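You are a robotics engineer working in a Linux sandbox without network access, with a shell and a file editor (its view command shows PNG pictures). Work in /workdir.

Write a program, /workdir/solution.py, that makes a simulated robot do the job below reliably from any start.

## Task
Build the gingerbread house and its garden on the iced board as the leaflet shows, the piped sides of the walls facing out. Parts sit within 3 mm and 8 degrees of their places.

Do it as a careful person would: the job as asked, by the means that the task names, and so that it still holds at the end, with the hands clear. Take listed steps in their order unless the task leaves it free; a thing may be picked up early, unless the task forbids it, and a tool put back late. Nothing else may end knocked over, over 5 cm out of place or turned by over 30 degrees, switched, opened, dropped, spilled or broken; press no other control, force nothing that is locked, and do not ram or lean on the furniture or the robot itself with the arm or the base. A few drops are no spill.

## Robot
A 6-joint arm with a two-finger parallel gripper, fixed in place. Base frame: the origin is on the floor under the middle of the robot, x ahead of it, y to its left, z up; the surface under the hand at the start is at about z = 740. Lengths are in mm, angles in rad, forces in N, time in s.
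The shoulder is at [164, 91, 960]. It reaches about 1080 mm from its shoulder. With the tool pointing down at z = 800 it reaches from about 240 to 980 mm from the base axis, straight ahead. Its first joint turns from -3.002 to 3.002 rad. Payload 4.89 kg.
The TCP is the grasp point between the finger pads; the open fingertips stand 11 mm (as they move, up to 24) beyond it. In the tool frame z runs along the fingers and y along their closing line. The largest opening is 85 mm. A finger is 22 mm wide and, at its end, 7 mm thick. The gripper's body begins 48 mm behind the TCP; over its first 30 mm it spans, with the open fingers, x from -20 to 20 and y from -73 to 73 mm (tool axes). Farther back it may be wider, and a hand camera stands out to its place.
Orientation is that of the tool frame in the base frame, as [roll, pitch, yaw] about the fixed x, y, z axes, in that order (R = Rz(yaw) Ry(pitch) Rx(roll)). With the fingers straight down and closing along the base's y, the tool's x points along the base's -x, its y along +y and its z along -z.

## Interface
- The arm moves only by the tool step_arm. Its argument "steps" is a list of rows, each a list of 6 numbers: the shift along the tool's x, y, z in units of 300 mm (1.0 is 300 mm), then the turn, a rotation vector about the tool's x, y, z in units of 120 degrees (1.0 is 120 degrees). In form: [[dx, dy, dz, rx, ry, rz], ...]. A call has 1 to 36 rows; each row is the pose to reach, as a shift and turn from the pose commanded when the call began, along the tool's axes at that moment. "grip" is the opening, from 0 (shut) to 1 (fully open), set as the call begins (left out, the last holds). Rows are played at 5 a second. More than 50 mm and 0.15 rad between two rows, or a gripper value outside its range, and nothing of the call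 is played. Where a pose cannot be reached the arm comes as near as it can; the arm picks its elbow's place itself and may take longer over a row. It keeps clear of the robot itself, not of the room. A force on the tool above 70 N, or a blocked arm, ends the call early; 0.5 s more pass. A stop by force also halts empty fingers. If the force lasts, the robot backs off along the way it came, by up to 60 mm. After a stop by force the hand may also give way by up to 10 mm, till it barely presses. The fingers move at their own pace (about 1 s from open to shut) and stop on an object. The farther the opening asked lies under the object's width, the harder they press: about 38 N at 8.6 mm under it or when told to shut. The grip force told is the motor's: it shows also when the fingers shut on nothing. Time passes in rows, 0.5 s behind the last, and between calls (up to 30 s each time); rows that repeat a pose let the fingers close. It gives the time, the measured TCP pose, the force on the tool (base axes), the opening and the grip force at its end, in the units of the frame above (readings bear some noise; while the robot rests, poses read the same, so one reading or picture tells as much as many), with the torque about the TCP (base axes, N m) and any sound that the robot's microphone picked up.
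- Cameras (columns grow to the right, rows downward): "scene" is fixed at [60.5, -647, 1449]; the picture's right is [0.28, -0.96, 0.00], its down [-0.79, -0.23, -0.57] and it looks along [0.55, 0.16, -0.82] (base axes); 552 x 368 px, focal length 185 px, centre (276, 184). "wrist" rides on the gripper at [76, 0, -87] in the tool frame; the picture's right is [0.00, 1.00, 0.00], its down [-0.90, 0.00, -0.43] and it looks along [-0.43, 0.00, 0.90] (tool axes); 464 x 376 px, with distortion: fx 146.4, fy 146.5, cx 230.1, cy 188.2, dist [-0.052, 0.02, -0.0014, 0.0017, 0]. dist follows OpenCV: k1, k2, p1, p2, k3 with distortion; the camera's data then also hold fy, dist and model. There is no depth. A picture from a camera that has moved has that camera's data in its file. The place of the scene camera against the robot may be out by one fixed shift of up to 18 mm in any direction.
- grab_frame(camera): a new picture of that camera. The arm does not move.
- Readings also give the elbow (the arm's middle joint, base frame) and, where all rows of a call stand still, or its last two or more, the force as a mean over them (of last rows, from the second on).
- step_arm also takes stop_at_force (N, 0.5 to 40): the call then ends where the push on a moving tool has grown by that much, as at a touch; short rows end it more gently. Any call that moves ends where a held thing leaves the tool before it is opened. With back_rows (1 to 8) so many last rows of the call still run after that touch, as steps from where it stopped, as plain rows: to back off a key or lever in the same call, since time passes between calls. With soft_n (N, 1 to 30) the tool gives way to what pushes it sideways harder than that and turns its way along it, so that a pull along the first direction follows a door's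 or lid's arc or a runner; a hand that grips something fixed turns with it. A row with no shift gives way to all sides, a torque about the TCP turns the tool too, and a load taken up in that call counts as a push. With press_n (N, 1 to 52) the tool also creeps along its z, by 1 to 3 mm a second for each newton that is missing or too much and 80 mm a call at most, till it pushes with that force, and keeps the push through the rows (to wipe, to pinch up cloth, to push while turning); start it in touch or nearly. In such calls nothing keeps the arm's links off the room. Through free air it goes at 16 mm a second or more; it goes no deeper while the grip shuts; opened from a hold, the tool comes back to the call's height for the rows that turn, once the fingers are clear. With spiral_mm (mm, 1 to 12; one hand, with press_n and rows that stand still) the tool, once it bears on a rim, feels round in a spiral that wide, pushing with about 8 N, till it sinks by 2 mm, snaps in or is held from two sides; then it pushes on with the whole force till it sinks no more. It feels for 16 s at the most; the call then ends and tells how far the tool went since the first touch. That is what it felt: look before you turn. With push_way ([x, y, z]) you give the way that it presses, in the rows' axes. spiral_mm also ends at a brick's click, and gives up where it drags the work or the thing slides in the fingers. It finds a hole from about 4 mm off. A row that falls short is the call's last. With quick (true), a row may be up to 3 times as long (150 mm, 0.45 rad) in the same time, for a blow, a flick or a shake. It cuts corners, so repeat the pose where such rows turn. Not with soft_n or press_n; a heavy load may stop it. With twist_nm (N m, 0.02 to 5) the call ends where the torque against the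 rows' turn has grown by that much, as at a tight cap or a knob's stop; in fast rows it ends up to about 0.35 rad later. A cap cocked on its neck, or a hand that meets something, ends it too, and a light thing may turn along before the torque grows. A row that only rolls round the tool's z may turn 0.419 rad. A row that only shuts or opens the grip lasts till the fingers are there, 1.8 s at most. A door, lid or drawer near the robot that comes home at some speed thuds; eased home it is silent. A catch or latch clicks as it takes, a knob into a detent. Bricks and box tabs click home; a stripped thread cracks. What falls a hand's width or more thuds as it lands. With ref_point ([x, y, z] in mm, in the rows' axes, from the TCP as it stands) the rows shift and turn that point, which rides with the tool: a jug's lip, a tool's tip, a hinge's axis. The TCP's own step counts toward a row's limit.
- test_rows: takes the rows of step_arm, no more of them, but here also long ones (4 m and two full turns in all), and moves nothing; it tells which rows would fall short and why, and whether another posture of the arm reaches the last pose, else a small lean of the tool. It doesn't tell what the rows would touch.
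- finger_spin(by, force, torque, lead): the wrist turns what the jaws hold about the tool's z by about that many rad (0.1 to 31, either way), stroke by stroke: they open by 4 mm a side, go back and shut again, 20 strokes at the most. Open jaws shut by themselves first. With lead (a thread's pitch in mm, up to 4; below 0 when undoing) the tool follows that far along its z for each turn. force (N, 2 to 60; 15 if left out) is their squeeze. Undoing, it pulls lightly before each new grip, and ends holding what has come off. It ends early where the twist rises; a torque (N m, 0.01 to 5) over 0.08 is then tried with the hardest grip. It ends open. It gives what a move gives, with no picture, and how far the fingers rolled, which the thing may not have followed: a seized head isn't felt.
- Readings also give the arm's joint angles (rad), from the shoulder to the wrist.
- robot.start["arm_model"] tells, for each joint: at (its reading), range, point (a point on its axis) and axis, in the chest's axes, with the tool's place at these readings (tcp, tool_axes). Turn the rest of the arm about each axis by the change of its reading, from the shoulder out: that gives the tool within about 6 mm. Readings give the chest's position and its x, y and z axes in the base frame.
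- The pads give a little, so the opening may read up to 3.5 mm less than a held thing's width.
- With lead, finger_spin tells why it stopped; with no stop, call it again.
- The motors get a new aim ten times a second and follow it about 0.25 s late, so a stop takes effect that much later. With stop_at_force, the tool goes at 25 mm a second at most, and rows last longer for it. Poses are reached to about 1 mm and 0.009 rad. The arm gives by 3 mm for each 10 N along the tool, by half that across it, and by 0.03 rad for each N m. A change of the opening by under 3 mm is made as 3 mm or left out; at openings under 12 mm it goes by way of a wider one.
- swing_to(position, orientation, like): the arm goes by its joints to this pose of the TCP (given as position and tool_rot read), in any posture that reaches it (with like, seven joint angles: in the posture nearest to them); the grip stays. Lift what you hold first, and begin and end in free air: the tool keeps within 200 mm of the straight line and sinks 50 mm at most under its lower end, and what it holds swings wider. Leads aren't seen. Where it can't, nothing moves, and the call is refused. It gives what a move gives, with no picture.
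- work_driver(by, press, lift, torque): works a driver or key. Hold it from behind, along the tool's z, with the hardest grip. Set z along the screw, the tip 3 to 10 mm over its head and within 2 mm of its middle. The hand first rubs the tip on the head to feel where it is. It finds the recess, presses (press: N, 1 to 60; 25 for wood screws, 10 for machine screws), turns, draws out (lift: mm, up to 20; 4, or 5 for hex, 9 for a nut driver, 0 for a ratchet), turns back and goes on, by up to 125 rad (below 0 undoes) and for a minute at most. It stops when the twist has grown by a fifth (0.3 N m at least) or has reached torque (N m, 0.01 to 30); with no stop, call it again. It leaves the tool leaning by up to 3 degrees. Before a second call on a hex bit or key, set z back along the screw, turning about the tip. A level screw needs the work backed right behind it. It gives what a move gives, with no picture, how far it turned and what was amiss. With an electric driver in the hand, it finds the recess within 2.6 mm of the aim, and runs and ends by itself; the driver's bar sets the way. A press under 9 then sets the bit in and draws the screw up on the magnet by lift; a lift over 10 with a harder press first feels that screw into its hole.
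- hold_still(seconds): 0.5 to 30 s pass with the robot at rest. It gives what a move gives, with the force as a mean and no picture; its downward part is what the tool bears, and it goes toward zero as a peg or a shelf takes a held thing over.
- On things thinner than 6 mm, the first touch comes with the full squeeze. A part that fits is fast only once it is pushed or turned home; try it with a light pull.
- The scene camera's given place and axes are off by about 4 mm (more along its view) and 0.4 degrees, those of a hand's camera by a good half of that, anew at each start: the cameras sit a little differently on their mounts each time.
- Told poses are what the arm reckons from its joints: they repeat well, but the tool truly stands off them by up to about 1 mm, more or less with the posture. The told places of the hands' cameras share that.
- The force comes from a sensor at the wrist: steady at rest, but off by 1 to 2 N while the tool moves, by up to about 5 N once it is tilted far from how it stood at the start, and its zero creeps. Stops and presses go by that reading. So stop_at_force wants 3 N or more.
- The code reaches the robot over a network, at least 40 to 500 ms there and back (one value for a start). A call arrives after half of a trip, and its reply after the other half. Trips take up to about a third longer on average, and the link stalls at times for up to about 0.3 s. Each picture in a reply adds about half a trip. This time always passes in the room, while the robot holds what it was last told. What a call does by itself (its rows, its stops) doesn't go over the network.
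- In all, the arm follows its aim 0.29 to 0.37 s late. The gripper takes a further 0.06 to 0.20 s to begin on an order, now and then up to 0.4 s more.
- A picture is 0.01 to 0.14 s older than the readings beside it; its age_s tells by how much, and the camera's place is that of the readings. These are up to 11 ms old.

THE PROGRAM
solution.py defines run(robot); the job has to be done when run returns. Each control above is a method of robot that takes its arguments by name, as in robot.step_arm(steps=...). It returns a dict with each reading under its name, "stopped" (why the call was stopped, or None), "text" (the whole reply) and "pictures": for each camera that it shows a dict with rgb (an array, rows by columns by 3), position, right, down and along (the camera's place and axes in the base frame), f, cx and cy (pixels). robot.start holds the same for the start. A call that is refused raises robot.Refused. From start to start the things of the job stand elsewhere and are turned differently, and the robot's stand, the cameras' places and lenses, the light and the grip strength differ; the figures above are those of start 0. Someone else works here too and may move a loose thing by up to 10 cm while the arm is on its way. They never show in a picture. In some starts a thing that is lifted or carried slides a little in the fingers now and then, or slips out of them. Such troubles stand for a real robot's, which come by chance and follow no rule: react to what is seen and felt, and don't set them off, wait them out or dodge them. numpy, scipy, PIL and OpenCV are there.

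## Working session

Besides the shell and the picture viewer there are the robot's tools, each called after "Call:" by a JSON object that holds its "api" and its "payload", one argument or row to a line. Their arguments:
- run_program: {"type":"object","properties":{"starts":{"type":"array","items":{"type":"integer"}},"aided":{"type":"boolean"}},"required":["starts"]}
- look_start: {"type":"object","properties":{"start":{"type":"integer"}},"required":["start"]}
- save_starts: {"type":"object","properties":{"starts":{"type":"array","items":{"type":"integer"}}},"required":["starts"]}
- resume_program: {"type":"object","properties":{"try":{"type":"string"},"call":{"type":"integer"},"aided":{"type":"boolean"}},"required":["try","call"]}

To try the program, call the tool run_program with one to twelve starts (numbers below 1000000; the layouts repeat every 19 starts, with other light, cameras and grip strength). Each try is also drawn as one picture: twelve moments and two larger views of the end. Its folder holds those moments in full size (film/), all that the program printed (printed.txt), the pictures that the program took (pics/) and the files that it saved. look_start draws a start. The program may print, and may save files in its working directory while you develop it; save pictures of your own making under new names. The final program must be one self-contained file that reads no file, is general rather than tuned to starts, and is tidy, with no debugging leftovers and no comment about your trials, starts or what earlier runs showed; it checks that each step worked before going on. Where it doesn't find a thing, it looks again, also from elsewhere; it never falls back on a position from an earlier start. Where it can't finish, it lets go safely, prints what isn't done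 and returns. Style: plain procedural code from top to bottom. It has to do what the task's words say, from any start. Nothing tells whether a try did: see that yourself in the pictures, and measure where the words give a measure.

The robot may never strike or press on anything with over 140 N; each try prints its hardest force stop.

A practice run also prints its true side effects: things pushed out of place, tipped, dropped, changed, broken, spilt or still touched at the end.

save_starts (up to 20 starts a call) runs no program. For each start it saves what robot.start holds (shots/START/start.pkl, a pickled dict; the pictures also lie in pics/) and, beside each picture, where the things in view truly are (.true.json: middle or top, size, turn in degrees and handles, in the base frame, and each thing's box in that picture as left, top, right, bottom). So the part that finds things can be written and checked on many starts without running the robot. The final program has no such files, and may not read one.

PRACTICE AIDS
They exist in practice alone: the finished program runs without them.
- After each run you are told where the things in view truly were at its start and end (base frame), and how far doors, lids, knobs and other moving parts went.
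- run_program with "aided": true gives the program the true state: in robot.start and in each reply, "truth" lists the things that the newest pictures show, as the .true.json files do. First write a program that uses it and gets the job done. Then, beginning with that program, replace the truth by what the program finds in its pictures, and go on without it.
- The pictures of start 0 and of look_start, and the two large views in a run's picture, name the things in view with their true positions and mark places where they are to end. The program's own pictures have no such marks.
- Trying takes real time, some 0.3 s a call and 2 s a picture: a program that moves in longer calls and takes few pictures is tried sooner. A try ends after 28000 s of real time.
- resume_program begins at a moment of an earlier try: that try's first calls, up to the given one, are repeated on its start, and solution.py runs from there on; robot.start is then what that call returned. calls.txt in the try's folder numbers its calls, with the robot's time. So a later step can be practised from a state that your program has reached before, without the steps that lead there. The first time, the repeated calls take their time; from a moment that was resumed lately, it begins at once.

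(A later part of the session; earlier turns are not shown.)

```bash
cd /workdir && cat dev/src/b_vision.py dev/src/c_arm.py
```

```text
# ---------------------------------------------------------------- pictures

EYE = {'mount': np.eye(4), 'white': np.array([1.0, 0.9, 0.8])}


def ramp(value, zero, one):
    return np.clip((value - zero) / (one - zero), 0, 1)


def colour_maps(rgb):
    """How much each pixel looks like each of the colours."""
    r, g, b = np.log(np.maximum(cv2.GaussianBlur(rgb, (0, 0), 0.6), 0) / EYE['white'] + 4).transpose(2, 0, 1)
    warm, yellow, light = r - g, g - b, np.minimum(np.minimum(r, g), b) / 0.4
    return np.array([
        ramp(warm, 0.28, 0.38) * ramp(warm, 1.2, 0.9) * ramp(yellow, 0.1, 0.3),
        ramp(warm, 0.8, 1.2) * ramp(yellow, -0.3, -0.1),
        ramp(warm, 0.5, 1.0) * ramp(yellow, 0.0, -0.25),
        ramp(warm, -0.1, -0.3) * ramp(yellow, 0.12, 0.3),
        ramp(warm, -0.05, -0.17) * ramp(yellow, 0.0, -0.1),
        ramp(abs(warm), 0.2, 0.08) * ramp(abs(yellow), 0.3, 0.14),
        light, -light], np.float32)


def make_view(picture):
    """A picture freed of distortion, with its camera and a mask of what the fingers leave open."""
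    rgb = picture['rgb'].astype(np.float32)
    lens = np.array([[picture['f'], 0, picture['cx']], [0, picture.get('fy', picture['f']), picture['cy']], [0, 0, 1]])
    hidden = np.ones(rgb.shape[:2], np.uint8)
    hidden[3:-3, 3:-3] = 0
    on_hand = 'dist' in picture
    if on_hand:
        grid = cv2.initUndistortRectifyMap(lens, np.array(picture['dist'], float), None, lens, rgb.shape[1::-1], cv2.CV_32FC1)
        rgb = cv2.remap(rgb, *grid, cv2.INTER_CUBIC, borderMode=cv2.BORDER_REPLICATE)
        hidden = cv2.remap(hidden, *grid, cv2.INTER_NEAREST, borderValue=1) | hidden
        black = (cv2.blur(rgb, (3, 3)).max(2) < 50).astype(np.uint8)
        black[:int(picture['cy']) + 8] = 0
        hidden |= cv2.dilate(black, np.ones((7, 7), np.uint8))
        hidden[int(picture['cy']) + 90:] = 1
    axes = np.column_stack([picture['right'], picture['down'], picture['along']])
    return {'rgb': rgb, 'maps': colour_maps(rgb), 'open': hidden == 0, 'lens': lens, 'on_hand': on_hand,
            'told': frame(picture['position'], Rotation.from_matrix(axes).as_matrix())}


def camera(view):
    return view['told'] @ EYE['mount'] if view['on_hand'] else view['told']


def pixels(view, points):
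    """Pixel places of points that are given in the camera's frame."""
    lens = view['lens']
    return points[..., :2] / np.maximum(points[..., 2:], 1.0) * lens.diagonal()[:2] + lens[:2, 2]


def project(view, points):
    return pixels(view, carry(inv(camera(view)), points))


def at_height(view, pixel, z):
    """The point at height z that a pixel shows."""
    eye = camera(view)
    ray = eye[:3, :3] @ inv(view['lens']) @ np.r_[pixel, 1]
    return eye[:3, 3] + ray * (z - eye[2, 3]) / min(ray[2], -1e-3)


def index(view, places):
    height, width = view['open'].shape
    return (np.clip(places[..., 1] + 0.5, 0, height - 1).astype(int), np.clip(places[..., 0] + 0.5, 0, width - 1).astype(int))


def in_front(corners):
    """The part of a polygon that lies in front of the camera."""
    if corners[:, 2].min() > 10:
        return corners
    kept = []
    for a, b in zip(corners, np.roll(corners, -1, 0)):
        if a[2] > 10:
            kept.append(a)
        if (a[2] > 10) != (b[2] > 10):
            kept.append(a + (b - a) * (10 - a[2]) / (b[2] - a[2]))
    return np.array(kept).reshape(-1, 3)


def render(view, things):
    """The depth and the colour (-1 for none) that these things give each pixel."""
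    height, width = view['open'].shape
    nearness, colour = np.full((height, width), 1e-4), np.full((height, width), -1)
    for thing in things:
        pose = inv(camera(view)) @ thing['pose']
        for body in SHAPES[thing['name']]:
            vertices, normals = carry(pose, body['vertices']), body['normals'] @ pose[:3, :3].T
            for face, normal in zip(body['faces'], normals):
                offset = normal @ vertices[face[0]]
                corners = in_front(vertices[face]) if offset < -1e-3 else []
                if len(corners) < 3:
                    continue
                places = pixels(view, corners)
                u0, v0 = np.maximum(places.min(0), 0).astype(int)
                u1, v1 = np.minimum(places.max(0) + 2, (width, height)).astype(int)
                if u1 <= u0 or v1 <= v0:
                    continue
                mask = np.zeros((v1 - v0, u1 - u0), np.uint8)
                cv2.fillPoly(mask, [np.round((places - (u0, v0)) * 16).astype(np.int32)], 1, shift=4)
                a, b, c = normal @ inv(view['lens']) / offset
                near = np.clip(a * np.arange(u0, u1) + b * np.arange(v0, v1)[:, None] + c,
                               1 / corners[:, 2].max(), 1 / corners[:, 2].min())
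                wins = (mask > 0) & (near > nearness[v0:v1, u0:u1])
                nearness[v0:v1, u0:u1][wins] = near[wins]
                colour[v0:v1, u0:u1][wins] = body['colour']
    return 1 / nearness, colour


def outline(edges, view, poses):
    """For each pose: the edge samples' pixels, outward normals, lengths (0 off the silhouette) and depths."""
    poses = (inv(camera(view)) @ poses).astype(np.float32)
    edges = edges.astype(np.float32)
    axes, origin = poses[:, :3, :3].transpose(0, 2, 1), poses[:, None, :3, 3]
    points = edges[:, :3] @ axes + origin
    eye = -(axes @ origin.transpose(0, 2, 1))[..., 0]
    facing = [eye @ n.T > (n * edges[:, :3]).sum(1) for n in (edges[:, 6:9], edges[:, 9:12])]
    sign = (facing[0].astype(np.float32) - facing[1]) * (points[..., 2] > 15)
    places = pixels(view, points)
    along = pixels(view, points + edges[:, 3:6] @ axes) - places
    length = np.hypot(along[..., 0], along[..., 1]) + 1e-6
    normals = along[..., ::-1] * (-1, 1) * (sign / length)[..., None]
    return places, normals, length * abs(sign), np.maximum(points[..., 2], 15)


def likeness(edges, views, poses, probe):
    """For each pose, how well the silhouette parts the thing's colour from other colours (-1 to 1)."""
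    colours, scores = edges[:, 12].astype(int), []
    for batch in np.array_split(poses, len(poses) * len(edges) // 200000 + 1):
        gain, total = 0.0, 15.0
        for view in views:
            places, normals, length, depth = outline(edges, view, batch)
            scale = view['lens'][0, 0] / depth
            inner = index(view, places - normals * np.maximum(scale * np.minimum(probe, edges[:, 13]), 1.0)[..., None])
            outer = index(view, places + normals * np.maximum(scale * probe, 2.0)[..., None])
            step = np.clip(view['maps'][(colours, *inner)] - view['maps'][(colours, *outer)], -1, 1)
            seen = view['open'][inner] & view['open'][outer]
            gain = gain + (step * length * seen).sum(1)
            total = total + (length * np.where(seen, 1, 0.3)).sum(1)
        scores.append(gain / total)
    return np.concatenate(scores)


def search(edges, views, poses, spread, probe, keep=30, pivot=np.eye(4)):
    """Climbs from the best of many poses to the one that fits the views best. Gives it and its likeness."""
    few = edges[RANDOM.permutation(len(edges))[:150]]
    poses = poses[np.argsort(-likeness(few, views, poses, probe))[:keep]]
    for shrink in 0.7 ** np.arange(8):
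        steps = RANDOM.normal(size=(len(poses), 30, 6)) * spread * shrink
        steps[:, 0] = 0
        tried = poses[:, None] @ (pivot @ nudges(steps.reshape(-1, 6)) @ inv(pivot)).reshape(len(poses), -1, 4, 4)
        scores = likeness(edges, views, tried.reshape(-1, 4, 4), max(probe * shrink, 2.0)).reshape(len(poses), -1)
        order = np.argsort(-scores.max(1))[:max(4, int(len(poses) * 0.7))]
        poses = tried[order, scores.argmax(1)[order]]
    return poses[0], scores.max()


def match_edges(thing, edges, view, reach):
    """Finds, across each visible piece of the silhouette, the edge in the picture."""
    places, normals, length, depth = (a[0] for a in outline(edges, view, thing['pose'][None]))
    distance, behind = render(view, WORLD)
    colours = edges[:, 12].astype(int)
    inner, outer = index(view, places - normals), index(view, places + 2 * normals)
    slack = np.where(colours == DARK, 6, 4)
    seen = ((length > 0.7) & view['open'][inner] & view['open'][outer] & (behind[outer] != colours)
            & (distance[outer] > depth - slack) & (distance[inner] > depth - 12)
            & ((behind[inner] == colours) | (colours == DARK)))
    if not seen.any():
        return np.zeros((0, 3)), np.zeros((0, 2)), np.zeros((0, 2)), np.zeros(0), 0.0
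    places, normals, length, colours = places[seen], normals[seen], length[seen], colours[seen]
    offsets = np.arange(-reach - 2, reach + 2.1, 0.25)
    sideways = normals[:, ::-1] * (1, -1) * np.minimum(length, 8)[:, None]
    grid = places[:, None] + normals[:, None] * offsets[:, None]
    profile = np.mean([cv2.remap(view['rgb'], (grid + sideways[:, None] * k).astype(np.float32), None, cv2.INTER_LINEAR)
                       for k in (-0.3, -0.1, 0.1, 0.3)], 0)
    slope = 4 * np.linalg.norm(gaussian_filter1d(profile, 2.5, axis=1, order=1), axis=2)
    kind = view['maps'][(colours[:, None], *index(view, grid))]
    contrast = np.clip(kind[:, 1:-15] - kind[:, 15:-1], 0, 1)
    before, middle, after = slope[:, 7:-9], slope[:, 8:-8], slope[:, 9:-7]
    merit = (middle > before) * (middle >= after) * contrast * np.sqrt(middle) / (1 + (offsets[8:-8] / reach) ** 2)
    best = np.arange(len(places)), merit.argmax(1)
    found = (merit[best] > 0) & (contrast[best] > 0.3) & (middle[best] > 4)
    bend = np.minimum(before[best] - 2 * middle[best] + after[best], -1e-6)
    offset = offsets[8:-8][best[1]] + 0.125 * (before[best] - after[best]) / bend
    weight = np.minimum(length, 8) * ramp(contrast[best], 0, 0.7) * ramp(middle[best], 0, 10)
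    return (edges[seen, :3][found], (places + normals * offset[:, None])[found], normals[found], weight[found],
            np.minimum(length, 8).sum())


def refine(thing, views, sigma, edges=None, reaches=(3, 2, 1.5), pivot=None, calibrate=False):
    """Fits a thing's pose to the edges in the views. Gives the share of the outline that was found.

    sigma says how far the pose may be off, at a pivot given in the thing's frame or else at its middle.
    With calibrate, the hand camera's mount is fitted along.
    """
    edges = EDGES[thing['name']] if edges is None else edges
    pivot = at(*centroid(thing['name'])) if pivot is None else pivot
    first, share = thing['pose'] @ pivot, 0.0
    stiffness = 1 / np.r_[sigma, np.array([4, 4, 4, 0.01, 0.01, 0.01]) * (1 if calibrate else 1e-4), 0.15] ** 2
    mount, swell = EYE['mount'], 0.0
    for reach in reaches:
        matches = [match_edges(thing, edges, view, reach) for view in views]
        for _ in range(4):
            system = np.diag(stiffness)
            pull = -stiffness * np.r_[difference(first, thing['pose'] @ pivot), difference(mount, EYE['mount']), swell]
            found = 0.0
            for view, (points, targets, normals, weight, _) in zip(views, matches):
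                pose, points = inv(camera(view)) @ thing['pose'] @ pivot, carry(inv(pivot), points)
                seen = carry(pose, points)
                miss = ((pixels(view, seen) - targets) * normals).sum(1) + swell
                way = normals * view['lens'].diagonal()[:2] / seen[:, 2:]
                way = np.c_[way, -(way * seen[:, :2]).sum(1) / seen[:, 2]]
                own = way @ pose[:3, :3]
                slopes = np.c_[own, np.cross(points, own), -way, -np.cross(seen, way), np.ones(len(miss))]
                trust = weight / (1 + (miss / (0.25 * reach)) ** 2)
                system += slopes.T @ (slopes * trust[:, None])
                pull -= slopes.T @ (trust * miss)
                found += (weight * (abs(miss) < 0.8)).sum()
            step = np.linalg.solve(system, pull)
            put(thing, thing['pose'] @ pivot @ nudges(step[:6])[0] @ inv(pivot))
            swell += step[12]
            if calibrate:
                EYE['mount'] = EYE['mount'] @ nudges(step[6:12])[0]
        share = found / (sum(match[4] for match in matches) + 20)
    return share


def coverage(thing, views):
    """The share of the pixels at which a thing should show that do have its colour; 1 if it is hidden."""
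    hits = total = 10
    for view in views:
        depth, colour = render(view, [thing])
        shown = (colour >= 0) & (colour < GREY) & view['open'] & (depth < render(view, WORLD)[0] + 0.1)
        hits += (view['maps'][:, shown][colour[shown], np.arange(shown.sum())] > 0.3).sum()
        total += shown.sum()
    return hits / total


# ---------------------------------------------------------------- the arm

SHOULDER = np.array([60.0, 0.0, 960.0])
CAMERA_ON_HAND = np.array([76.0, 0.0, -87.0])
LONGEST_SLIDE = 30.0
BALL = np.array([heading(turn * DEG) * np.cos(rise * DEG) + Z * np.sin(rise * DEG)
                 for rise in (-80, -55, -28, 0) for turn in range(0, 360, 30)])

# The last readings, the commanded pose (aim), the held part and its pose in the tool's frame (grip).
ARM = {'held': None}


class Failed(Exception):
    """A step could not be done."""


class Dropped(Exception):
    """The held part has left the fingers."""


def wrist(position, z):
    """The axes of the fifth and the fourth joint, how far the arm is stretched, and the wrist's radius."""
    centre = position - 242 * z - SHOULDER
    radius = np.hypot(centre[0], centre[1])
    side = heading(np.arctan2(centre[1], centre[0]) - np.arcsin(134 / max(radius, 135)) + np.pi / 2)
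    out = unit(np.cross(z, side))
    return out, side, np.linalg.norm(centre - 134 * side - 100 * out), radius


def roll_of(pose):
    """The last joint's angle, whose range ends near 0 and a full turn less a little."""
    out = wrist(pose[:3, 3], pose[:3, 2])[0]
    return np.arctan2(np.cross(out, pose[:3, 2]) @ pose[:3, 0], out @ pose[:3, 0]) % (2 * np.pi)


def reachable(pose):
    """Tells whether the arm gets to a pose, within its joints' ranges and without meeting the robot's body."""
    _, side, stretch, radius = wrist(pose[:3, 3], pose[:3, 2])
    return (185 < stretch < 805 and radius > 260 and np.arctan2(side[1], side[0]) > -16 * DEG
            and abs(roll_of(pose) - np.pi) < 166 * DEG and pose[2, 2] < -0.4)


def bearing(point):
    return np.arctan2(point[1] - SHOULDER[1], point[0] - SHOULDER[0])


def between(start, end, step, count=None):
    """Rows from one pose to another: the TCP goes straight, and the last joint stays within its range."""
    rolls = roll_of(start), roll_of(end)

    def part_way(share):
        position = start[:3, 3] + (end[:3, 3] - start[:3, 3]) * share
        z = unit(start[:3, 2] + (end[:3, 2] - start[:3, 2]) * share)
        out, roll = wrist(position, z)[0], rolls[0] + (rolls[1] - rolls[0]) * share
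        return pointing(position, z, np.cos(roll) * out + np.sin(roll) * np.cross(out, z))

    if not count:
        marks = [part_way(share) for share in np.linspace(0, 1, 9)]
        turn = 8 * max(np.linalg.norm(difference(a, b)[3:]) for a, b in zip(marks, marks[1:]))
        count = max(1, int(np.ceil(max(np.linalg.norm(end[:3, 3] - start[:3, 3]) / step, turn / 0.138))))
    return [part_way((k + 1) / count) for k in range(count)]


def take_reading(reply):
    ARM['pose'] = frame(reply['position'], Rotation.from_euler('xyz', reply['tool_rot']).as_matrix())
    ARM['opening'], ARM['squeeze'], ARM['stopped'] = reply['opening'], reply['finger_force'], reply.get('stopped') or ''


def reset_aim():
    ARM['aim'], ARM['doubt'] = ARM['pose'], np.diag([0.3, 0.3, 0.3, 0.002, 0.002, 0.002]) ** 2


def track_aim(aim, free):
    """Keeps the estimate of the commanded pose, from which all rows count, true to the readings in free air."""
    step = inv(ARM['aim']) @ aim
    back = step[:3, :3].T
    lever = np.block([[back, -back @ np.cross(np.eye(3), step[:3, 3])], [np.zeros((3, 3)), back]])
    doubt = lever @ ARM['doubt'] @ lever.T + np.diag([0.04, 0.04, 0.04, 1e-4, 1e-4, 1e-4]) ** 2
    if free:
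        gain = doubt @ inv(doubt + np.diag([0.5, 0.5, 0.5, 0.004, 0.004, 0.004]) ** 2)
        aim, doubt = aim @ nudges(gain @ difference(aim, ARM['pose']))[0], doubt - gain @ doubt
    ARM['aim'], ARM['doubt'] = aim, doubt


def check_hold():
    if ARM['held'] and (ARM['opening'] < 1.5 or ARM['squeeze'] < 1.2):
        raise Dropped


def play(robot, poses, free=False, **options):
    """Plays poses as rows. Tells whether all were played."""
    for first in range(0, len(poses), 36):
        batch = poses[first:first + 36]
        rows = [(difference(ARM['aim'], pose) / ([300] * 3 + [120 * DEG] * 3)).tolist() for pose in batch]
        take_reading(robot.step_arm(steps=rows, **options))
        miss, way = difference(batch[-1], ARM['pose']), difference(ARM['aim'], batch[-1])
        reached = not ARM['stopped'] and np.linalg.norm(miss[:3]) < (4 if free else 12) and np.linalg.norm(miss[3:]) < 0.08
        if reached:
            track_aim(batch[-1], free and first + 36 >= len(poses))
        elif "row's line" in ARM['stopped']:
            share = difference(ARM['aim'], ARM['pose'])[:3] @ way[:3] / (way[:3] @ way[:3])
            track_aim(ARM['aim'] @ nudges(way * share)[0], False)
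            ARM['doubt'] += np.diag([0.2, 0.2, 0.2, 0, 0, 0]) ** 2
        else:
            reset_aim()
        check_hold()
        if 'left the tool' in ARM['stopped']:
            # The fingers are not holding any less than they should, so the way goes on from the nearest row.
            row = first + np.argmin([separation(ARM['pose'], pose) for pose in batch])
            return play(robot, poses[row:], free, **options)
        if not reached:
            return False
    return True


def move(robot, *targets, step=45.0, rest=1, free=False, **options):
    poses = []
    for target in targets:
        poses += between(poses[-1] if poses else ARM['aim'], target, step)
    return play(robot, poses + poses[-1:] * rest, free, **options)


def set_fingers(robot, opening):
    play(robot, [ARM['aim']] * 3, grip=min(opening / 85, 1))


def tip_length(opening):
    """How far the fingertips stand beyond the TCP."""
    return 24.5 - 57.15 * (1 - np.sqrt(1 - (opening / 114.3 - 0.1) ** 2))


@lru_cache(maxsize=None)
def hand_points(opening):
    """Points on the skin of the fingers, the gripper and its camera, in the tool's frame."""
    half, tip = opening / 2, tip_length(opening)
    sections = [(tip - back, 11, half, half + 7) for back in (0, 3, 6, 10, 14, 18, 23, 28, 33, 38)]
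    sections += [(tip - back, 7.5, half + 7, half + y)
                 for back, y in ((4, 9.5), (6.5, 12), (9, 13.5), (13, 14), (18, 14), (23, 14), (28, 14.5), (33, 15), (38, 18))]
    sections += [(z, 20, 0, min(73, half + y))
                 for z, y in ((tip - 44, 24), (-28, 31), (-34, 36), (-41, 42), (-48, 48), (-55, 55), (-62, 62), (-70, 64), (-78, 66))]
    points = [(x, side * y, z) for z, width, near, far in sections for side in (-1, 1)
              for x in np.linspace(-width, width, 5) for y in np.linspace(near, far, 3 + int(far - near) // 10)]
    points += [heading(a) * r + Z * z for z, r in ((-80, 40), (-100, 42), (-125, 42), (-150, 45), (-190, 50))
               for a in np.arange(18) * 20 * DEG]
    points += [CAMERA_ON_HAND + (x, y, z) for x in (-30, -18, -5, 6, 18) for y in (-22, -11, 0, 11, 22) for z in (-30, 8)]
    return np.array(points)


def wrist_points(tool):
    """Points on the underside of the wrist's joints, with the tool at this pose."""
    out, side = wrist(tool[:3, 3], tool[:3, 2])[:2]
    centre = tool[:3, 3] - 242 * tool[:3, 2]
    joints = [centre + a * out + b * side for a, b in ((20, 0), (-40, 0), (-100, 15), (-100, -65), (-100, -145))]
    return np.vstack([joint + 48 * BALL for joint in joints])


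def distance_from(bodies, points):
    """The least distance of these points from the bodies, negative inside, 25 at the most."""
    least = 25.0
    for body in bodies:
        near = ((points > body['vertices'].min(0) - least) & (points < body['vertices'].max(0) + least)).all(1)
        if near.any():
            least = min(least, body['distance'](points[near]).min())
        if least < 0:
            break
    return least


def clearance(points, *ignored):
    """The least distance of these points from the table and from all things."""
    least = (points[:, 2] - ground(points)).min()
    low, high = points.min(0) - 25, points.max(0) + 25
    for thing in WORLD:
        corners = corners_of(thing)
        if least > 0 and (corners.max(0) > low).all() and (corners.min(0) < high).all() and all(thing is not i for i in ignored):
            least = min(least, distance_from(SHAPES[thing['name']], carry(inv(thing['pose']), points)))
    return least


def map_cell(points):
    return np.clip(points[..., :2] / 4 + 350.5, 0, 699).astype(np.int32)


def skyline(ignored):
    """A map of how high things stand on the table, each widened by a margin."""
    heights = np.full((700, 700), TABLE + BOARD_TOP, np.float32)
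    shapes = [corners_of(thing) for thing in WORLD if thing is not ignored]
    for corners in sorted(shapes, key=lambda corners: corners[:, 2].max()):
        cv2.fillConvexPoly(heights, cv2.convexHull(map_cell(corners)), max(corners[:, 2].max(), TABLE + BOARD_TOP))
    return cv2.dilate(heights, np.ones((7, 7), np.uint8)).T


def height_over(heights, points):
    return (points[:, 2] - np.maximum(heights[tuple(map_cell(points).T)], ground(points))).min()


def overhead(pose, height):
    """The pose lifted to that height, drawn in toward the robot where the arm is too short for it."""
    pose = raised(pose, max(0, height - pose[2, 3]))
    while wrist(pose[:3, 3], pose[:3, 2])[2] > 808:
        pose = at(*unit((SHOULDER - pose[:3, 3]) * (1, 1, 0)) * 4) @ pose
    return pose


def route(start, end, opening):
    """Rows that go up, across and down again, as high as the hand and what it holds need to pass over everything."""
    points = [hand_points(round(ARM['opening'])), hand_points(round(opening))]
    if ARM['held']:
        points += [carry(ARM['grip'], SKINS[ARM['held']['name']]) + Z * slid for slid in (0, LONGEST_SLIDE)]
    points, heights = np.vstack(points), skyline(ARM['held'])
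    rows = [start] + between(start, end, 40)
    fine = [start] + [pose for a, b in zip(rows, rows[1:]) for pose in between(a, b, 0, 4)]
    needs = [pose[2, 3] + 12 - height_over(heights, np.vstack([carry(pose, points), wrist_points(pose)])) for pose in fine]
    levels = np.array([max(*needs[max(0, 4 * k - 4):4 * k + 5], pose[2, 3]) for k, pose in enumerate(rows)])
    levels = np.minimum(np.maximum.accumulate(levels), np.maximum.accumulate(levels[::-1])[::-1])
    stops = [overhead(pose, level) for pose, level in zip(rows, levels)]
    poses = [start]
    for k, stop in enumerate(stops + [end]):
        if separation(poses[-1], stop) > 0.5:
            poses += between(poses[-1], stop, 48) + [stop] * (k == 0 or k == len(stops) - 1)
    return poses[1:]


def travel(robot, target, opening=None):
    """Goes to a pose in free air, over everything on the way. Tells whether it got there."""
    options = {} if opening is None else {'grip': opening / 85}
    for _ in range(2):
        poses = route(ARM['aim'], target, ARM['opening'] if opening is None else opening)
        while poses and np.allclose(poses[-1], target, atol=1e-6):
            poses.pop()
        if play(robot, poses + [target] * 3, True, **options):
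            return True
        outward = at(*12 * heading(bearing(ARM['aim'][:3, 3]))) @ ARM['aim']
        move(robot, overhead(outward, outward[2, 3] + 30))
    return False


def snap(robot):
    return make_view(robot.grab_frame(camera='wrist')['pictures']['wrist'])


def viewpoint(eye, azimuth):
    """A pose that has the camera at eye, looking down, on that side of the tool or as near to it as can be reached."""
    outward = unit((eye - SHOULDER) * (1, 1, 0))
    inward = unit((SHOULDER + 550 * heading(max(bearing(eye), -60 * DEG)) - eye) * (1, 1, 0))
    for pull in range(0, 500, 30):
        for lean in (0, 0.2):
            for change in (0, 180, 25, -25, 155, -155, 55, -55, 90, -90):
                pose = pointing((0, 0, 0), outward * lean - Z, heading(azimuth + change * DEG))
                pose[:3, 3] = eye + inward * pull - pose[:3, :3] @ CAMERA_ON_HAND
                while reachable(pose):
                    if clearance(carry(pose, hand_points(round(ARM['opening'])))) > 12:
                        return pose
                    pose = raised(pose, 10)
    raise Failed('a place to look from is out of reach')


def look(robot, eye, azimuth):
    travel(robot, viewpoint(eye, azimuth))
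    return snap(robot)


def look_twice(robot, spot, height, azimuth, aside=55):
    """Two pictures from above a spot, one from either side of the line through it along the azimuth."""
    azimuth += np.pi * (heading(azimuth) @ ARM['aim'][:3, 0] < 0)
    eyes = [np.r_[spot[:2], height] + aside * heading(azimuth + side * np.pi / 2) for side in (1, -1)]
    return [look(robot, eye, azimuth) for eye in sorted(eyes, key=lambda eye: np.linalg.norm(eye - ARM['aim'][:3, 3]))]
```

```bash
cd /workdir && cat dev/src/d_find.py dev/src/e_plan.py
```

```text
# ---------------------------------------------------------------- finding the board and the racks

# How far a pose may be off: on the table, anywhere, and standing in a slot.
FLAT = np.array([1, 1, 1e-4, 1e-6, 1e-6, 0.01])
FREE = np.array([1, 1, 1, 0.05, 0.05, 0.05])
IN_SLOT = np.array([1.5, 0.6, 0.1, 0.04, 0.002, 0.01])


def flat_poses(centre, radius, step, yaws):
    span = np.arange(-radius, radius + 1, step)
    x, y, yaw = (a.ravel() for a in np.meshgrid(span, span, yaws))
    return nudges(np.c_[centre[0] + x, centre[1] + y, TABLE + 0 * x, 0 * x, 0 * x, yaw][np.hypot(x, y) <= radius])


def fit_base(base, views, doubt):
    """Fits the board by its slots, a rack also by its outline and what stands in it. Tells whether it is there."""
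    edges, before = SLOT_EDGES[base['name']], base['pose']
    if base['name'] != 'board':
        edges = np.vstack([edges, edges_with_riders(base)])
    if refine(base, views, FLAT * doubt, edges) > 0.25:
        return True
    put(base, before)
    return False


def search_base(base, views, centre, radius):
    """Looks for the board or a rack around a point. Tells whether it is there."""
    poses, before = flat_poses(centre, radius, 14, np.arange(45) * 8 * DEG), base['pose']
    for other in bases():
        if other is not base:
            poses = poses[np.linalg.norm(poses[:, :2, 3] - other['pose'][:2, 3], axis=1) > 230]
    edges = edges_with_riders(base)
    if base['name'] == 'board':
        edges = np.vstack([edges, SLOT_EDGES['board']])
    pose = search(edges, views, poses, FLAT * 7, 14)[0]
    turns = np.array([pose @ at(yaw=k * np.pi / 2) for k in range(4)])
    pose, score = max((search(edges, views, turn @ nudges(RANDOM.normal(size=(300, 6)) * FLAT * 4), FLAT * 3, 4, 8)
                       for turn in turns), key=lambda result: result[1])
    put(base, pose)
    if score > 0.12 and fit_base(base, views, 5):
        return True
    put(base, before)
    return False


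def look_over(robot, spot):
    """A wide view of the table around a spot, from high up on the robot's side."""
    return look(robot, np.r_[spot[:2], TABLE + 400] - 90 * heading(bearing(spot)), bearing(spot) + np.pi)


def find_again(robot, base):
    """Looks from high up for a rack or the board that is not where it was. Tells whether it was found."""
    return search_base(base, [look_over(robot, base['pose'][:3, 3])], base['pose'][:3, 3], 140)


def find_board(robot):
    """Finds the board, and learns from it the camera's true mount and the colour of white."""
    board = new_thing('board', at())
    scene = make_view(robot.start['pictures']['scene'])
    guess = search(SHAPES['board'][0]['edges'], [scene], flat_poses(SHOULDER, 900, 30, np.arange(12) * 15 * DEG),
                   FLAT * 14, 25, 60)[0]
    ahead = bearing(ARM['pose'][:3, 3])
    for spot in [guess[:3, 3]] + [SHOULDER + 620 * heading(ahead + turn * DEG) for turn in (0, -35, 35, -70, 70)]:
        overview = look_over(robot, spot)
        if not search_base(board, [overview], spot, 260):
            continue
        icing = carry(board['pose'], RANDOM.uniform((-130, -100, BOARD_TOP), (130, 100, BOARD_TOP), (500, 3)))
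        white = np.median(overview['rgb'][index(overview, project(overview, icing))], 0)
        EYE['white'], EYE['mount'] = white / white[0], np.eye(4)
        overview['maps'] = colour_maps(overview['rgb'])
        centre, views = board['pose'][:3, 3], []
        for turn, height in ((140, 190), (80, 260), (20, 190), (290, 190), (230, 260), (185, 190)):
            azimuth = bearing(centre) + turn * DEG
            views.append(look(robot, centre + Z * height + 20 * heading(azimuth), azimuth))
        if refine(board, views, FLAT * 10, SLOT_EDGES['board'], (5, 4, 3, 2, 1.5, 1.5), calibrate=True) > 0.6:
            return board, [overview] + views
    raise Failed('the board was not found')


def find_rack(robot, name, board, views):
    """Finds a rack with the plates in it, and adds the pictures taken of it to the views."""
    rack = new_thing(name, at(z=TABLE))
    for part, (x, y) in RACK_SLOTS[name].items():
        new_thing(part, at(x, y, TABLE + RACK_TOP - SLOT_DEPTH), rack)
    centre = board['pose'][:3, 3]
    for turn in (None, -30, 30, 0):
        wide = views[0] if turn is None else look_over(robot, SHOULDER + 640 * heading(bearing(centre) + turn * DEG))
        if search_base(rack, [wide], centre, 520):
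            near = [look(robot, carry(rack['pose'], (x, y, 260)), yaw_of(rack['pose'])) for x, y in ((110, -70), (-30, -20))]
            if fit_base(rack, near, 5):
                views += near
                return
    raise Failed(f'the {name} was not found')


def fence_off_leaflet():
    """Closes the far side of the table to the hand: the leaflet may begin right behind the farthest thing."""
    first, second = (rack['pose'][:3, 3] for rack in racks())
    away = unit(np.cross(Z, second - first))
    ROOM['away'] = away * np.sign(away @ (first - SHOULDER))
    ROOM['leaflet'] = max((corners_of(thing) @ ROOM['away']).max() for thing in WORLD) + 35


# ---------------------------------------------------------------- finding the parts

def colour_mask(view, name):
    """Where a view has a part's colour. The snowman shows by its buttons, and as a pale spot off the board."""
    maps = view['maps']
    if name != 'snowman':
        return maps[SHAPES[name][0]['colour']] > 0.5
    pale = cv2.morphologyEx(maps[WHITE], cv2.MORPH_TOPHAT, np.ones((31, 31), np.uint8)) > 0.7
    icing = cv2.dilate((render(view, bases())[1] == WHITE).astype(np.uint8), np.ones((5, 5), np.uint8)) > 0
    return (maps[GREEN] > 0.12) | (pale & (maps[GREY] > 0.5) & ~icing)


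def resting_attitudes(name):
    """The ways a part lies on a level top, apart from turns about the vertical."""
    if name in PLATES:
        return [turned(X, np.pi / 2), turned(X, -np.pi / 2)]
    if name == 'chimney':
        return [at()] + [turned(axis, np.pi / 2) for axis in (X, -X, Y, -Y)]
    return [at()] if name == 'roof' else [turned(X, 80.2 * DEG)]


def unexplained(view, thing):
    """The view with all known parts but this one masked out."""
    known = render(view, [other for other in WORLD if other is not thing and other['name'] not in SLOTS])[1] >= 0
    return {**view, 'open': view['open'] & (cv2.dilate(known.astype(np.uint8), np.ones((5, 5), np.uint8)) == 0)}


def patches(view, name):
    """Patches that a part could account for, by colour and size: the middle's pixel and place of each."""
    sizes = np.sort(np.ptp(CORNERS[name], axis=0))
    least = 4 if name == 'snowman' else 0.04 * sizes[1] * sizes[2]
    mask = (colour_mask(view, name) & view['open']).astype(np.uint8)
    _, _, stats, middles = cv2.connectedComponentsWithStats(cv2.morphologyEx(mask, cv2.MORPH_CLOSE, np.ones((5, 5), np.uint8)))
    found = []
    for stat, middle in zip(stats[1:], middles[1:]):
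        point = at_height(view, middle, TABLE + 22)
        area = stat[4] * (carry(inv(camera(view)), point)[2] / view['lens'][0, 0]) ** 2
        in_range = ground(point) == TABLE if name in PLATES else True
        if least < area < 3 * sizes[1] * sizes[2] and in_range and np.linalg.norm(point - nearest_base(point)['pose'][:3, 3]) < 400:
            found.append((middle, point))
    return found


def likely_poses(name, view, pixel, count=16000):
    """Random poses that put a part at a pixel, most of them resting on what is under it."""
    resting = np.array(resting_attitudes(name))
    poses = nudges(np.c_[np.zeros((count, 5)), RANDOM.uniform(-np.pi, np.pi, count)]) @ resting[RANDOM.integers(len(resting), size=count)]
    tumbled = RANDOM.random(count) < 0.65
    poses[tumbled, :3, :3] = Rotation.from_quat(RANDOM.normal(size=(tumbled.sum(), 4))).as_matrix()
    lift = -(poses[:, 2, :3] @ (CORNERS[name] - centroid(name)).T).min(1)
    lift += tumbled * (RANDOM.random(count) < 0.3) * RANDOM.uniform(-10, 90, count)
    eye, point = camera(view)[:3, 3], at_height(view, pixel, TABLE + 22)
    scatter = RANDOM.normal(size=(count, 3)) * (1, 1, 0) * RANDOM.uniform(2, 11, (count, 1))
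    heights = support_heights(point + scatter) + lift
    middles = eye + (point - eye) * ((heights - eye[2]) / (point[2] - eye[2]))[:, None] + scatter
    poses[:, :3, 3] = middles - poses[:, :3, :3] @ centroid(name)
    return poses


def sightings(name, views, thing=None):
    """Poses at which a part of this kind seems to lie, the likeliest first; near the thing, if one is given."""
    views = [unexplained(view, thing) for view in views]
    edges = SHAPES[name][0]['edges'] if name == 'lollipop' else EDGES[name]
    seeds = sorted(((np.linalg.norm(point - camera(view)[:3, 3]), pixel, point, view)
                    for view in views for pixel, point in patches(view, name)), key=lambda seed: seed[0])
    tried, found = [], []
    for _, pixel, point, view in seeds:
        far_off = thing and np.linalg.norm((point - middle_of(thing))[:2]) > 80
        if far_off or len(tried) > 11 or any(np.linalg.norm(point - other) < 12 for other in tried):
            continue
        tried.append(point)
        witnesses = [other for other in views if other is view or other['open'][index(other, project(other, point))]]
        witnesses = views if thing else sorted(witnesses, key=lambda other: np.linalg.norm(camera(other)[:3, 3] - point))[:4]
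        pose, score = search(edges, witnesses, likely_poses(name, view, pixel), FREE * (2.5, 2.5, 2.5, 1.6, 1.6, 1.6), 5, 40,
                             at(*centroid(name)))
        found.append((pose, score * len(witnesses) / (len(witnesses) + 0.3)))
    poses = [pose for pose, score in sorted(found, key=lambda result: -result[1]) if score > 0.12]
    return [pose for k, pose in enumerate(poses) if all(np.linalg.norm(pose[:3, 3] - other[:3, 3]) > 12 for other in poses[:k])]


def levelled(thing):
    """The pose of a part that lies nearly flat on the table, a rack or the board, squared up; else None."""
    name, pose = thing['name'], thing['pose'].copy()
    up = max((attitude[2, :3] for attitude in resting_attitudes(name)), key=lambda up: up @ pose[2, :3])
    if up @ pose[2, :3] < np.cos((4 if name in PLATES or name == 'roof' else 8) * DEG):
        return None
    middle = middle_of(thing)
    pose[:3, :3] = turned(np.cross(pose[:3, :3] @ up, Z), 1)[:3, :3] @ pose[:3, :3]
    pose[:3, 3] = middle - pose[:3, :3] @ centroid(name)
    gap = carry(pose, CORNERS[name])[:, 2].min() - support_heights([middle])[0]
    return raised(pose, -gap) if -3 < gap < (4 if name == 'lollipop' else 3) else None


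def fit_lollipop(lollipop, views):
    """Fits the ball, then the stick: in a hole if there is one under it, else wherever it shows."""
    ball, stick = (body['edges'] for body in SHAPES['lollipop'])
    share = refine(lollipop, views, FREE * (4, 4, 4, 1e-4, 1e-4, 1e-4), ball)
    centre = lollipop['pose'][:3, 3]
    for foot in holes():
        if np.linalg.norm(centre - foot - 41 * Z) < 7:
            seated = np.linalg.norm(centre - foot) < 43
            lollipop['pose'] = pointing(foot + 41 * unit(centre - foot) if seated else centre, centre - foot, X)
            return share
    poses = np.array([at(*centre, yaw * DEG) @ turned(X, tilt * DEG) for yaw in range(0, 360, 5) for tilt in range(35, 175, 4)])
    tips = centre - 41 * poses[:, :3, 2]
    lollipop['pose'] = search(stick, views, poses[tips[:, 2] > support_heights(tips) - 1.5], FREE * (0.1, 0.1, 0.1, 1, 1, 0), 2, 12)[0]
    share = min(share, refine(lollipop, views, FREE * (1, 1, 1, 1, 1, 1e-4)))
    centre, axis = lollipop['pose'][:3, 3], lollipop['pose'][:3, 2]
    lollipop['pose'] = pointing(centre, axis, np.cross(Z, axis))
    return share


def holes():
    """The floors of the holes for lollipops."""
    return [carry(base['pose'], (x, y, TOPS[base['name']] - SLOT_DEPTH))
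            for base in bases() for x, y, width, depth in SLOTS[base['name']] if width == depth]


def fit_loose(thing, views):
    """Fits a part whose pose is roughly known. Gives how well it fits, from 0 to 1."""
    if thing['name'] == 'lollipop':
        share = fit_lollipop(thing, views)
    else:
        share = refine(thing, views, FREE * 4, reaches=(4, 3, 2, 1.5, 1.5))
    free, level = thing['pose'], levelled(thing)
    if level is not None:
        thing['pose'] = level
        level_share = refine(thing, views, FLAT * (2, 2, 1, 1, 1, 5), pivot=inv(level) @ at(*middle_of(thing)), reaches=(2, 1.5, 1.5))
        if level_share < (0.6 if thing['name'] == 'lollipop' else 0.88) * share:
            thing['pose'] = free
        share = max(share, level_share)
    return share * coverage(thing, views)


def look_alikes(name, pose):
    """A pose and the other one in which the part looks much the same."""
    if name in PLATES:
        return [pose, pose @ at(z=CORNERS[name][:, 2].max()) @ turned(Y, np.pi)]
    return [pose, pose @ at(yaw=np.pi / 2)] if name == 'chimney' else [pose]


def close_views(robot, thing, azimuth):
    """Two pictures of a thing. Against the icing the snowman shows only by its marks, so it is seen at a slant."""
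    top = corners_of(thing)[:, 2].max()
    if thing['name'] == 'snowman' and not in_rack(thing):
        return look_twice(robot, middle_of(thing), max(top + 85, TABLE + 150), azimuth, 90)
    return look_twice(robot, middle_of(thing), max(top + 130, TABLE + 175), azimuth)


def stand_in_slot(plate, views):
    """If a plate stands upright in a slot of a rack, it becomes one of that rack's plates."""
    rack = nearest_base(plate['pose'][:3, 3])
    pose = inv(rack['pose']) @ plate['pose']
    x, y, z = pose[:3, 3]
    for slot_x, slot_y, length, _ in SLOTS[rack['name']] if rack['name'] in RACK_SLOTS else []:
        if pose[2, 2] > 0.98 and abs(pose[0, 0]) > 0.997 and abs(x - slot_x) < length / 2 and np.hypot(y - slot_y, z - RACK_TOP + SLOT_DEPTH) < 3:
            plate['base'] = rack
            plate['pose'] = rack['pose'] @ at(x, slot_y, RACK_TOP - SLOT_DEPTH, np.pi * (pose[0, 0] < 0))
            refine(plate, views, IN_SLOT, pivot=at())


def examine(robot, name, guess):
    """Takes a close look for a part near a guessed pose. Enters it into the world and gives it, if it is there."""
    thing, views = new_thing(name, guess), []
    for turn in (90, 0):
        views += close_views(robot, thing, yaw_of(nearest_base(guess[:3, 3])['pose']) + turn * DEG)
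        results = []
        for start in [thing['pose']] + sightings(name, views, thing)[:2]:
            for thing['pose'] in look_alikes(name, start):
                results.append((fit_loose(thing, views), thing['pose']))
        score, thing['pose'] = max(results, key=lambda result: result[0])
        if name not in PLATES and score > 0.45 and (name == 'lollipop' or levelled(thing) is not None):
            return thing
    if score < 0.25:
        forget(thing)
        return None
    if name in PLATES:
        stand_in_slot(thing, views)
    return thing


def seek(robot, name, spot):
    """Looks for a part around a spot, then over each rack and the board. Gives it, or None."""
< truncated lines 287-400 >
...proach).min() + depth) * approach
                area = 4 * (body['distance'](tips + pad @ [across, -approach]) < 0).sum()
                if area > 110:
                    found.append(hold(500 / area + abs(offset) / 8, tips, Y, approach, 6, firm=True))
    return found


def edge_holds(name, pairs, normal):
    """Holds on opposite edges, with the fingers square to the face, leaning over it or along it."""
    leans = [(0, 0), (0, 7), (0, -7)] + [(side * lean, aside) for side in (1, -1)
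                                         for lean, aside in ((20, 11), (35, 11), (45, 11), (52, 11), (80, 3))]
    found = []
    for a, b in np.array(pairs, float):
        closing, width, point = unit(b - a), np.linalg.norm(b - a), (a + b) / 2
        lever = np.linalg.norm(np.cross(centroid(name) - point, closing))
        for inward in (normal, -normal):
            for lean, aside in leans:
                approach = spun(inward, closing, lean)
                aside *= np.sign(np.cross(closing, approach) @ inward) if lean else 1
                found += [hold(2 + lever / 15 + cost + abs(aside) / 10, point + beyond * inward, closing, approach, width,
                               aside=aside, rough=name != 'roof' or lean != 0) for beyond, cost in ((1.8, 0), (0.4, 4))]
    return found


def lollipop_holds(pose):
    """Holds on the ball, with the fingers closing level."""
    down = -pose[2, :3]
    level = X if down[2] > -0.95 else unit(np.cross(down, Y))
    found = []
    for turn in range(0, 180, 15):
        closing = spun(level, down, turn)
        found += [hold(5 * abs(closing[2]) + 25 / depth + abs(aside) / 6, 0 * Z, closing, spun(down, closing, lean), 18, depth, aside, firm=True)
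                  for lean in (0, 15, -15, 30, -30, 40, -40, 50, -50)
                  for depth, aside in ((12, 0), (7, 0), (5, 5.5), (5, -5.5), (4, 7), (4, -7), (2.5, 0))]
    return found


def gumdrop_holds():
    """Holds on a roof's gumdrop, which let the tool lean against the roof's slope."""
    found = []
    for turn in range(0, 180, 15):
        closing = heading(turn * DEG)
        found += [hold(9 + abs(lean) / 10, (7.5 + 5 * np.sin(abs(lean) * DEG)) * Z, closing, spun(-Z, closing, lean), 18,
                       aside=-6 * np.sign(lean)) for lean in range(-35, 36, 5)]
    return found


@lru_cache(maxsize=None)
def fixed_holds(name):
    if name == 'roof':
        return edge_holds(name, [((x, -33, 3), (x, 33, 3)) for x in range(-48, 49, 12)], Z) + gumdrop_holds()
    if name == 'chimney':
        return [hold(cost + extra, 4 * Z, closing, spun(-Z, closing, lean), width, depth)
                for cost, closing, width in ((0, X, 22), (1, Y, 20)) for lean in range(-180, 180, 5)
                for extra, depth in ((0, 4), (0.5, 1.5), (1, -0.5))]
    return face_holds(name) + edge_holds(name, [((a, 0, b), (c, 0, d)) for a, b, c, d in EDGE_PAIRS[name]], Y)


def holds(name, pose):
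    """All holds on a part at a pose, each with the hand either way round."""
    found = lollipop_holds(pose) if name == 'lollipop' else fixed_holds(name)
    return found + [{**one, 'hand': one['hand'] * (-1, -1, 1, 1)} for one in found]


# ---------------------------------------------------------------- choosing a hold and a place

def opening_for(width):
    return min(width + 9, 85)


@lru_cache(maxsize=None)
def swept_hand(width):
    """Points of the open hand on its way in."""
    return np.vstack([hand_points(opening_for(width)) - Z * back for back in (0, 12, 28)])


def fits_hand(name, option):
    """Tells whether the hand gets round the part itself."""
    return (distance_from(SHAPES[name], carry(option['hand'], swept_hand(option['width']))) > 1
            and distance_from(SHAPES[name], carry(option['hand'], hand_points(option['width']))) > -0.7)


def strain(tool, width, thing, heights):
    """A cost for the little room that the hand has at a pose; infinite if it cannot get there."""
    if not all(reachable(pose) for pose in (tool, raised(tool, 25), tool @ at(z=-40))) or height_over(heights, wrist_points(tool)) < 8:
        return np.inf
    room = clearance(carry(tool, np.vstack([swept_hand(width), hand_points(width)])), thing)
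    return np.inf if room < 0.8 else 4 / min(room, 8) + 3 * (abs(roll_of(tool) - np.pi) > 150 * DEG)


def lean_cost(upright):
    """A cost for leaning the tool, given the cosine of its lean."""
    lean = np.arccos(np.clip(upright, -1, 1)) / DEG
    return np.where(lean < 58, (lean / 30) ** 2, np.inf)


def choose_hold(thing, pose, places, rough, shuffle=0.0):
    """The best plan to take a part from a pose and set it down at one of the places (cost, pose), or None."""
    options = [option for option in holds(thing['name'], pose) if rough or not option['rough']]
    hands, goals = np.array([option['hand'] for option in options]), np.array([goal for _, goal in places])
    bounds = (np.array([option['cost'] for option in options]) + RANDOM.uniform(0, shuffle, len(options))
              + lean_cost(-hands[:, :3, 2] @ pose[2, :3]) + lean_cost(-goals[:, 2, :3] @ hands[:, :3, 2].T)
              + np.array([[cost] for cost, _ in places])).T
    heights, best, least = skyline(thing), None, np.inf
    for k in np.argsort(bounds.min(1)):
        if bounds[k].min() + 1 >= least:
            break
        option, tool = options[k], pose @ hands[k]
        taking = strain(tool, option['width'], thing, heights)
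        if taking == np.inf or not fits_hand(thing['name'], option):
            continue
        for g in np.argsort(bounds[k])[:40]:
            if bounds[k, g] + taking + 0.5 >= least:
                break
            there = goals[g] @ hands[k]
            cost = bounds[k, g] + taking + strain(there, option['width'], thing, heights) + abs(roll_of(tool) - roll_of(there)) / 10
            if cost < least:
                best, least = {**option, 'cost': cost, 'tool': tool, 'goal': goals[g]}, cost
    return best


def stood(name, attitude):
    """The attitude moved to stand on the origin, and the length along x of what would be inside a slot."""
    skin = carry(attitude, SKINS[name])
    foot = skin[skin[:, 2] < skin[:, 2].min() + SLOT_DEPTH - 0.5]
    return at(*-(foot.min(0) + foot.max(0))[:2] / 2, -foot[:, 2].min()) @ attitude, np.ptp(foot[:, 0])


def side_stances(name):
    """The attitudes, other than on its foot, in which a flat part can stand in a slot along x."""
    if name == 'roof':
        return [pointing((0, 0, 0), Y, Z), pointing((0, 0, 0), Y, -Z)]
    hull = cv2.convexHull(SHAPES[name][0]['outline'])[:, 0] - centroid(name)[::2]
    sides = [(a, unit(b - a), np.linalg.norm(b - a)) for a, b in zip(hull, np.roll(hull, -1, 0))]
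    return [turned(Y, np.arctan2(way[1], way[0])) for a, way, length in sides if 4 < -a @ way < length - 4 and way[0] < 0.99]


def if_free(thing, base, cost, pose):
    """A list with the place (cost, pose) on a rack or the board, or an empty one if other things are in the way."""
    skin = carry(pose, SKINS[thing['name']])
    room = min(distance_from(SHAPES[other['name']], carry(inv(other['pose']), skin))
               for other in WORLD if other is not thing and other is not base)
    return [(cost + 15 / room + np.linalg.norm(pose[:3, 3] - thing['pose'][:3, 3]) / 300, pose)] if room > 5 else []


def slot_places(thing, attitudes):
    """The free slots of the racks in which a part can stand in one of the attitudes."""
    return [place for stance, foot in (stood(thing['name'], attitude) for attitude in attitudes)
            for rack in racks() for x, y, length, _ in SLOTS[rack['name']] if length > foot + 0.9 for yaw in (0, np.pi)
            for place in if_free(thing, rack, 3 * (length < foot + 8), rack['pose'] @ at(x, y, RACK_TOP - SLOT_DEPTH, yaw) @ stance)]


def flat_places(thing, attitudes):
    """The free places on the front of the racks and the board at which a part can lie in one of the attitudes."""
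    spots = [(rack, x, -95) for rack in racks() for x in (-45, 0, 45)] + [(base, -5, -62) for base in bases() if base['name'] == 'board']
    return [place for stance, _ in (stood(thing['name'], attitude) for attitude in attitudes)
            for base, x, y in spots for yaw in range(0, 360, 30)
            for place in if_free(thing, base, 2 * (base['name'] == 'board'), base['pose'] @ at(x, y, TOPS[base['name']], yaw * DEG) @ stance)]


def parking_stages(thing):
    """Places at which a part can be set down for a new hold, in groups from the most useful one on."""
    name, resting = thing['name'], resting_attitudes(thing['name'])
    if name in PLATES:
        stages = [slot_places(thing, [at()]), slot_places(thing, side_stances(name)), flat_places(thing, resting)]
    elif name == 'roof':
        stages = [flat_places(thing, resting), slot_places(thing, side_stances(name))]
    elif name == 'chimney':
        stages = [flat_places(thing, resting[:1]), flat_places(thing, resting[1:])]
    else:
        places = [(cost, pose @ turn) for cost, pose in flat_places(thing, resting) for turn in symmetries(name)[::2]]
        stages = [places, [(cost, raised(pose, 5)) for cost, pose in places]]
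    return [places for places in stages if places]


def symmetries(name):
    """The turns about its own z that leave a part as it is."""
    count = 1 if name in PIPED else 24 if name == 'lollipop' else 2
    return [at(yaw=2 * np.pi * k / count) for k in range(count)]


def pose_gap(name, first, second):
    """How far apart two poses of a part are: at its middle, and in angle."""
    middle = (CORNERS[name].min(0) + CORNERS[name].max(0)) / 2
    angle = min(np.linalg.norm(difference(first, second @ turn)[3:]) for turn in symmetries(name))
    if name == 'lollipop':
        angle = np.arccos(min(1, first[:3, 2] @ second[:3, 2]))
    return np.linalg.norm(carry(first, middle) - carry(second, middle)), angle


def own_frame(name, pose):
    """A part's pose as it would be found: a lollipop's x lies level."""
    return pointing(pose[:3, 3], pose[:3, 2], np.cross(Z, pose[:3, 2])) if name == 'lollipop' else pose


def choose_detour(thing, pose, goals, stages, shuffle, depth):
    """A plan that sets a part down where it can be taken on toward its goal, by up to depth more detours, or None."""
    name = thing['name']
    axes = slice(2, 3) if name == 'lollipop' else slice(0, 3)
    for rank, places in enumerate(stages):
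        plans = []
        for _ in range(12):
            plan = len(plans) < 3 - 2 * depth and places and choose_hold(thing, pose, places, True, shuffle)
            if not plan:
                break
            parked = own_frame(name, plan['goal'])
            ahead = [(goals, False)] * (name not in PLATES or rank == 0) + [(better, True) for better in stages[:rank]]
            onward = next(filter(None, (choose_hold(thing, parked, *target) for target in ahead)), None)
            onward = onward or depth and choose_detour(thing, parked, goals, stages, 0, depth - 1)
            if onward:
                plans.append((plan['cost'] + onward['cost'], plan))
            places = [(cost, other) for cost, other in places
                      if np.linalg.norm(other[:3, 3] - parked[:3, 3]) > 100 or not np.allclose(other[:3, axes], parked[:3, axes], atol=0.1)]
        if plans:
            return min(plans, key=lambda pair: pair[0])[1]
    return None


def choose_plan(thing, goal, shuffle):
    """A plan for the next move that brings a part toward its goal, or None; and whether that move ends at the goal.

    A plate goes to its goal only from a slot of a rack, where its piped side can be seen.
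    """
    goals = [(0, goal @ turn) for turn in symmetries(thing['name'])]
    if thing['name'] not in PLATES or in_rack(thing):
        plan = choose_hold(thing, thing['pose'], goals, False, shuffle)
        if plan:
            return plan, True
    if not choose_hold(thing, goal, goals, False):
        return None, False
    stages = parking_stages(thing)
    return next(filter(None, (choose_detour(thing, thing['pose'], goals, stages, shuffle, depth) for depth in (0, 1))), None), False


def freedom(thing, pose):
    """How far a part would lie from all else, also from what hangs over it; less where it lies across a step."""
    corners = carry(pose, SKINS[thing['name']])
    levels = support_heights(corners)
    column = np.vstack([np.c_[corners[:, :2], levels + height] for height in range(12, 90, 15)])
    others = [other for other in WORLD if other is not thing and corners_of(other)[:, 2].max() > levels.max() + 1]
    room = min(distance_from(SHAPES[other['name']], carry(inv(other['pose']), column)) for other in others)
    return room - 15 * (np.ptp(levels) > 0) - 50 * (ground(corners).max() > TABLE)


def drag_ways(thing):
    """The level shifts that a part can make without meeting anything, those that free it most first."""
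    skin = carry(raised(thing['pose'], 1.5), SKINS[thing['name']])
    least, ways = np.clip(clearance(skin, thing), -2, 1) - 0.4, []
    for angle in range(0, 360, 20):
        for length in range(5, 51, 5):
            way = length * heading(angle * DEG)
            if clearance(skin + way, thing) < least:
                break
            if length % 10 == 0 and length > 10:
                ways.append((freedom(thing, at(*way) @ thing['pose']) - length / 10 + RANDOM.random(), way))
    return [way for _, way in sorted(ways, key=lambda pair: -pair[0])]


def touches(thing, way):
    """Poses at which the shut fingers bear on a part from above, the upright and central ones first."""
    bodies, middle, tip = SHAPES[thing['name']], middle_of(thing), hand_points(0)[hand_points(0)[:, 2] > 15]
    spots = [-7 * unit(way)] if thing['name'] == 'lollipop' else [0 * Z] + [r * heading(a * 45 * DEG) for r in (12, 24, 36) for a in range(8)]
    slants = [-Z] + [0.4 * heading(a * 45 * DEG) - Z for a in range(8)] * (thing['name'] != 'lollipop')
    for slant in slants:
        for spot in spots:
            for side in (way, -way, np.cross(Z, way), -np.cross(Z, way)):
                tool = pointing(np.r_[(middle + spot)[:2], corners_of(thing)[:, 2].max() + 3], slant, side) @ at(z=-tip_length(0))
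                for _ in range(12):
                    gap = distance_from(bodies, carry(inv(thing['pose']) @ tool, tip))
                    tool = raised(tool, -gap)
                soft = [body for body in bodies if body['colour'] == RED]
                if abs(gap) < 0.5 and distance_from(soft, carry(inv(thing['pose']) @ tool, hand_points(0))) > 3:
                    yield tool


def choose_drag(thing):
    """A pose at which the shut fingers bear on a hemmed-in part, and a shift that draws it into the open; or None."""
    heights = skyline(thing)
    for way in drag_ways(thing)[:12]:
        for tool in touches(thing, way):
            if all(strain(at(*way * share) @ tool, 0, thing, heights) < 3 for share in (0, 0.35, 0.7, 1)):
                return tool, way
    return None
```

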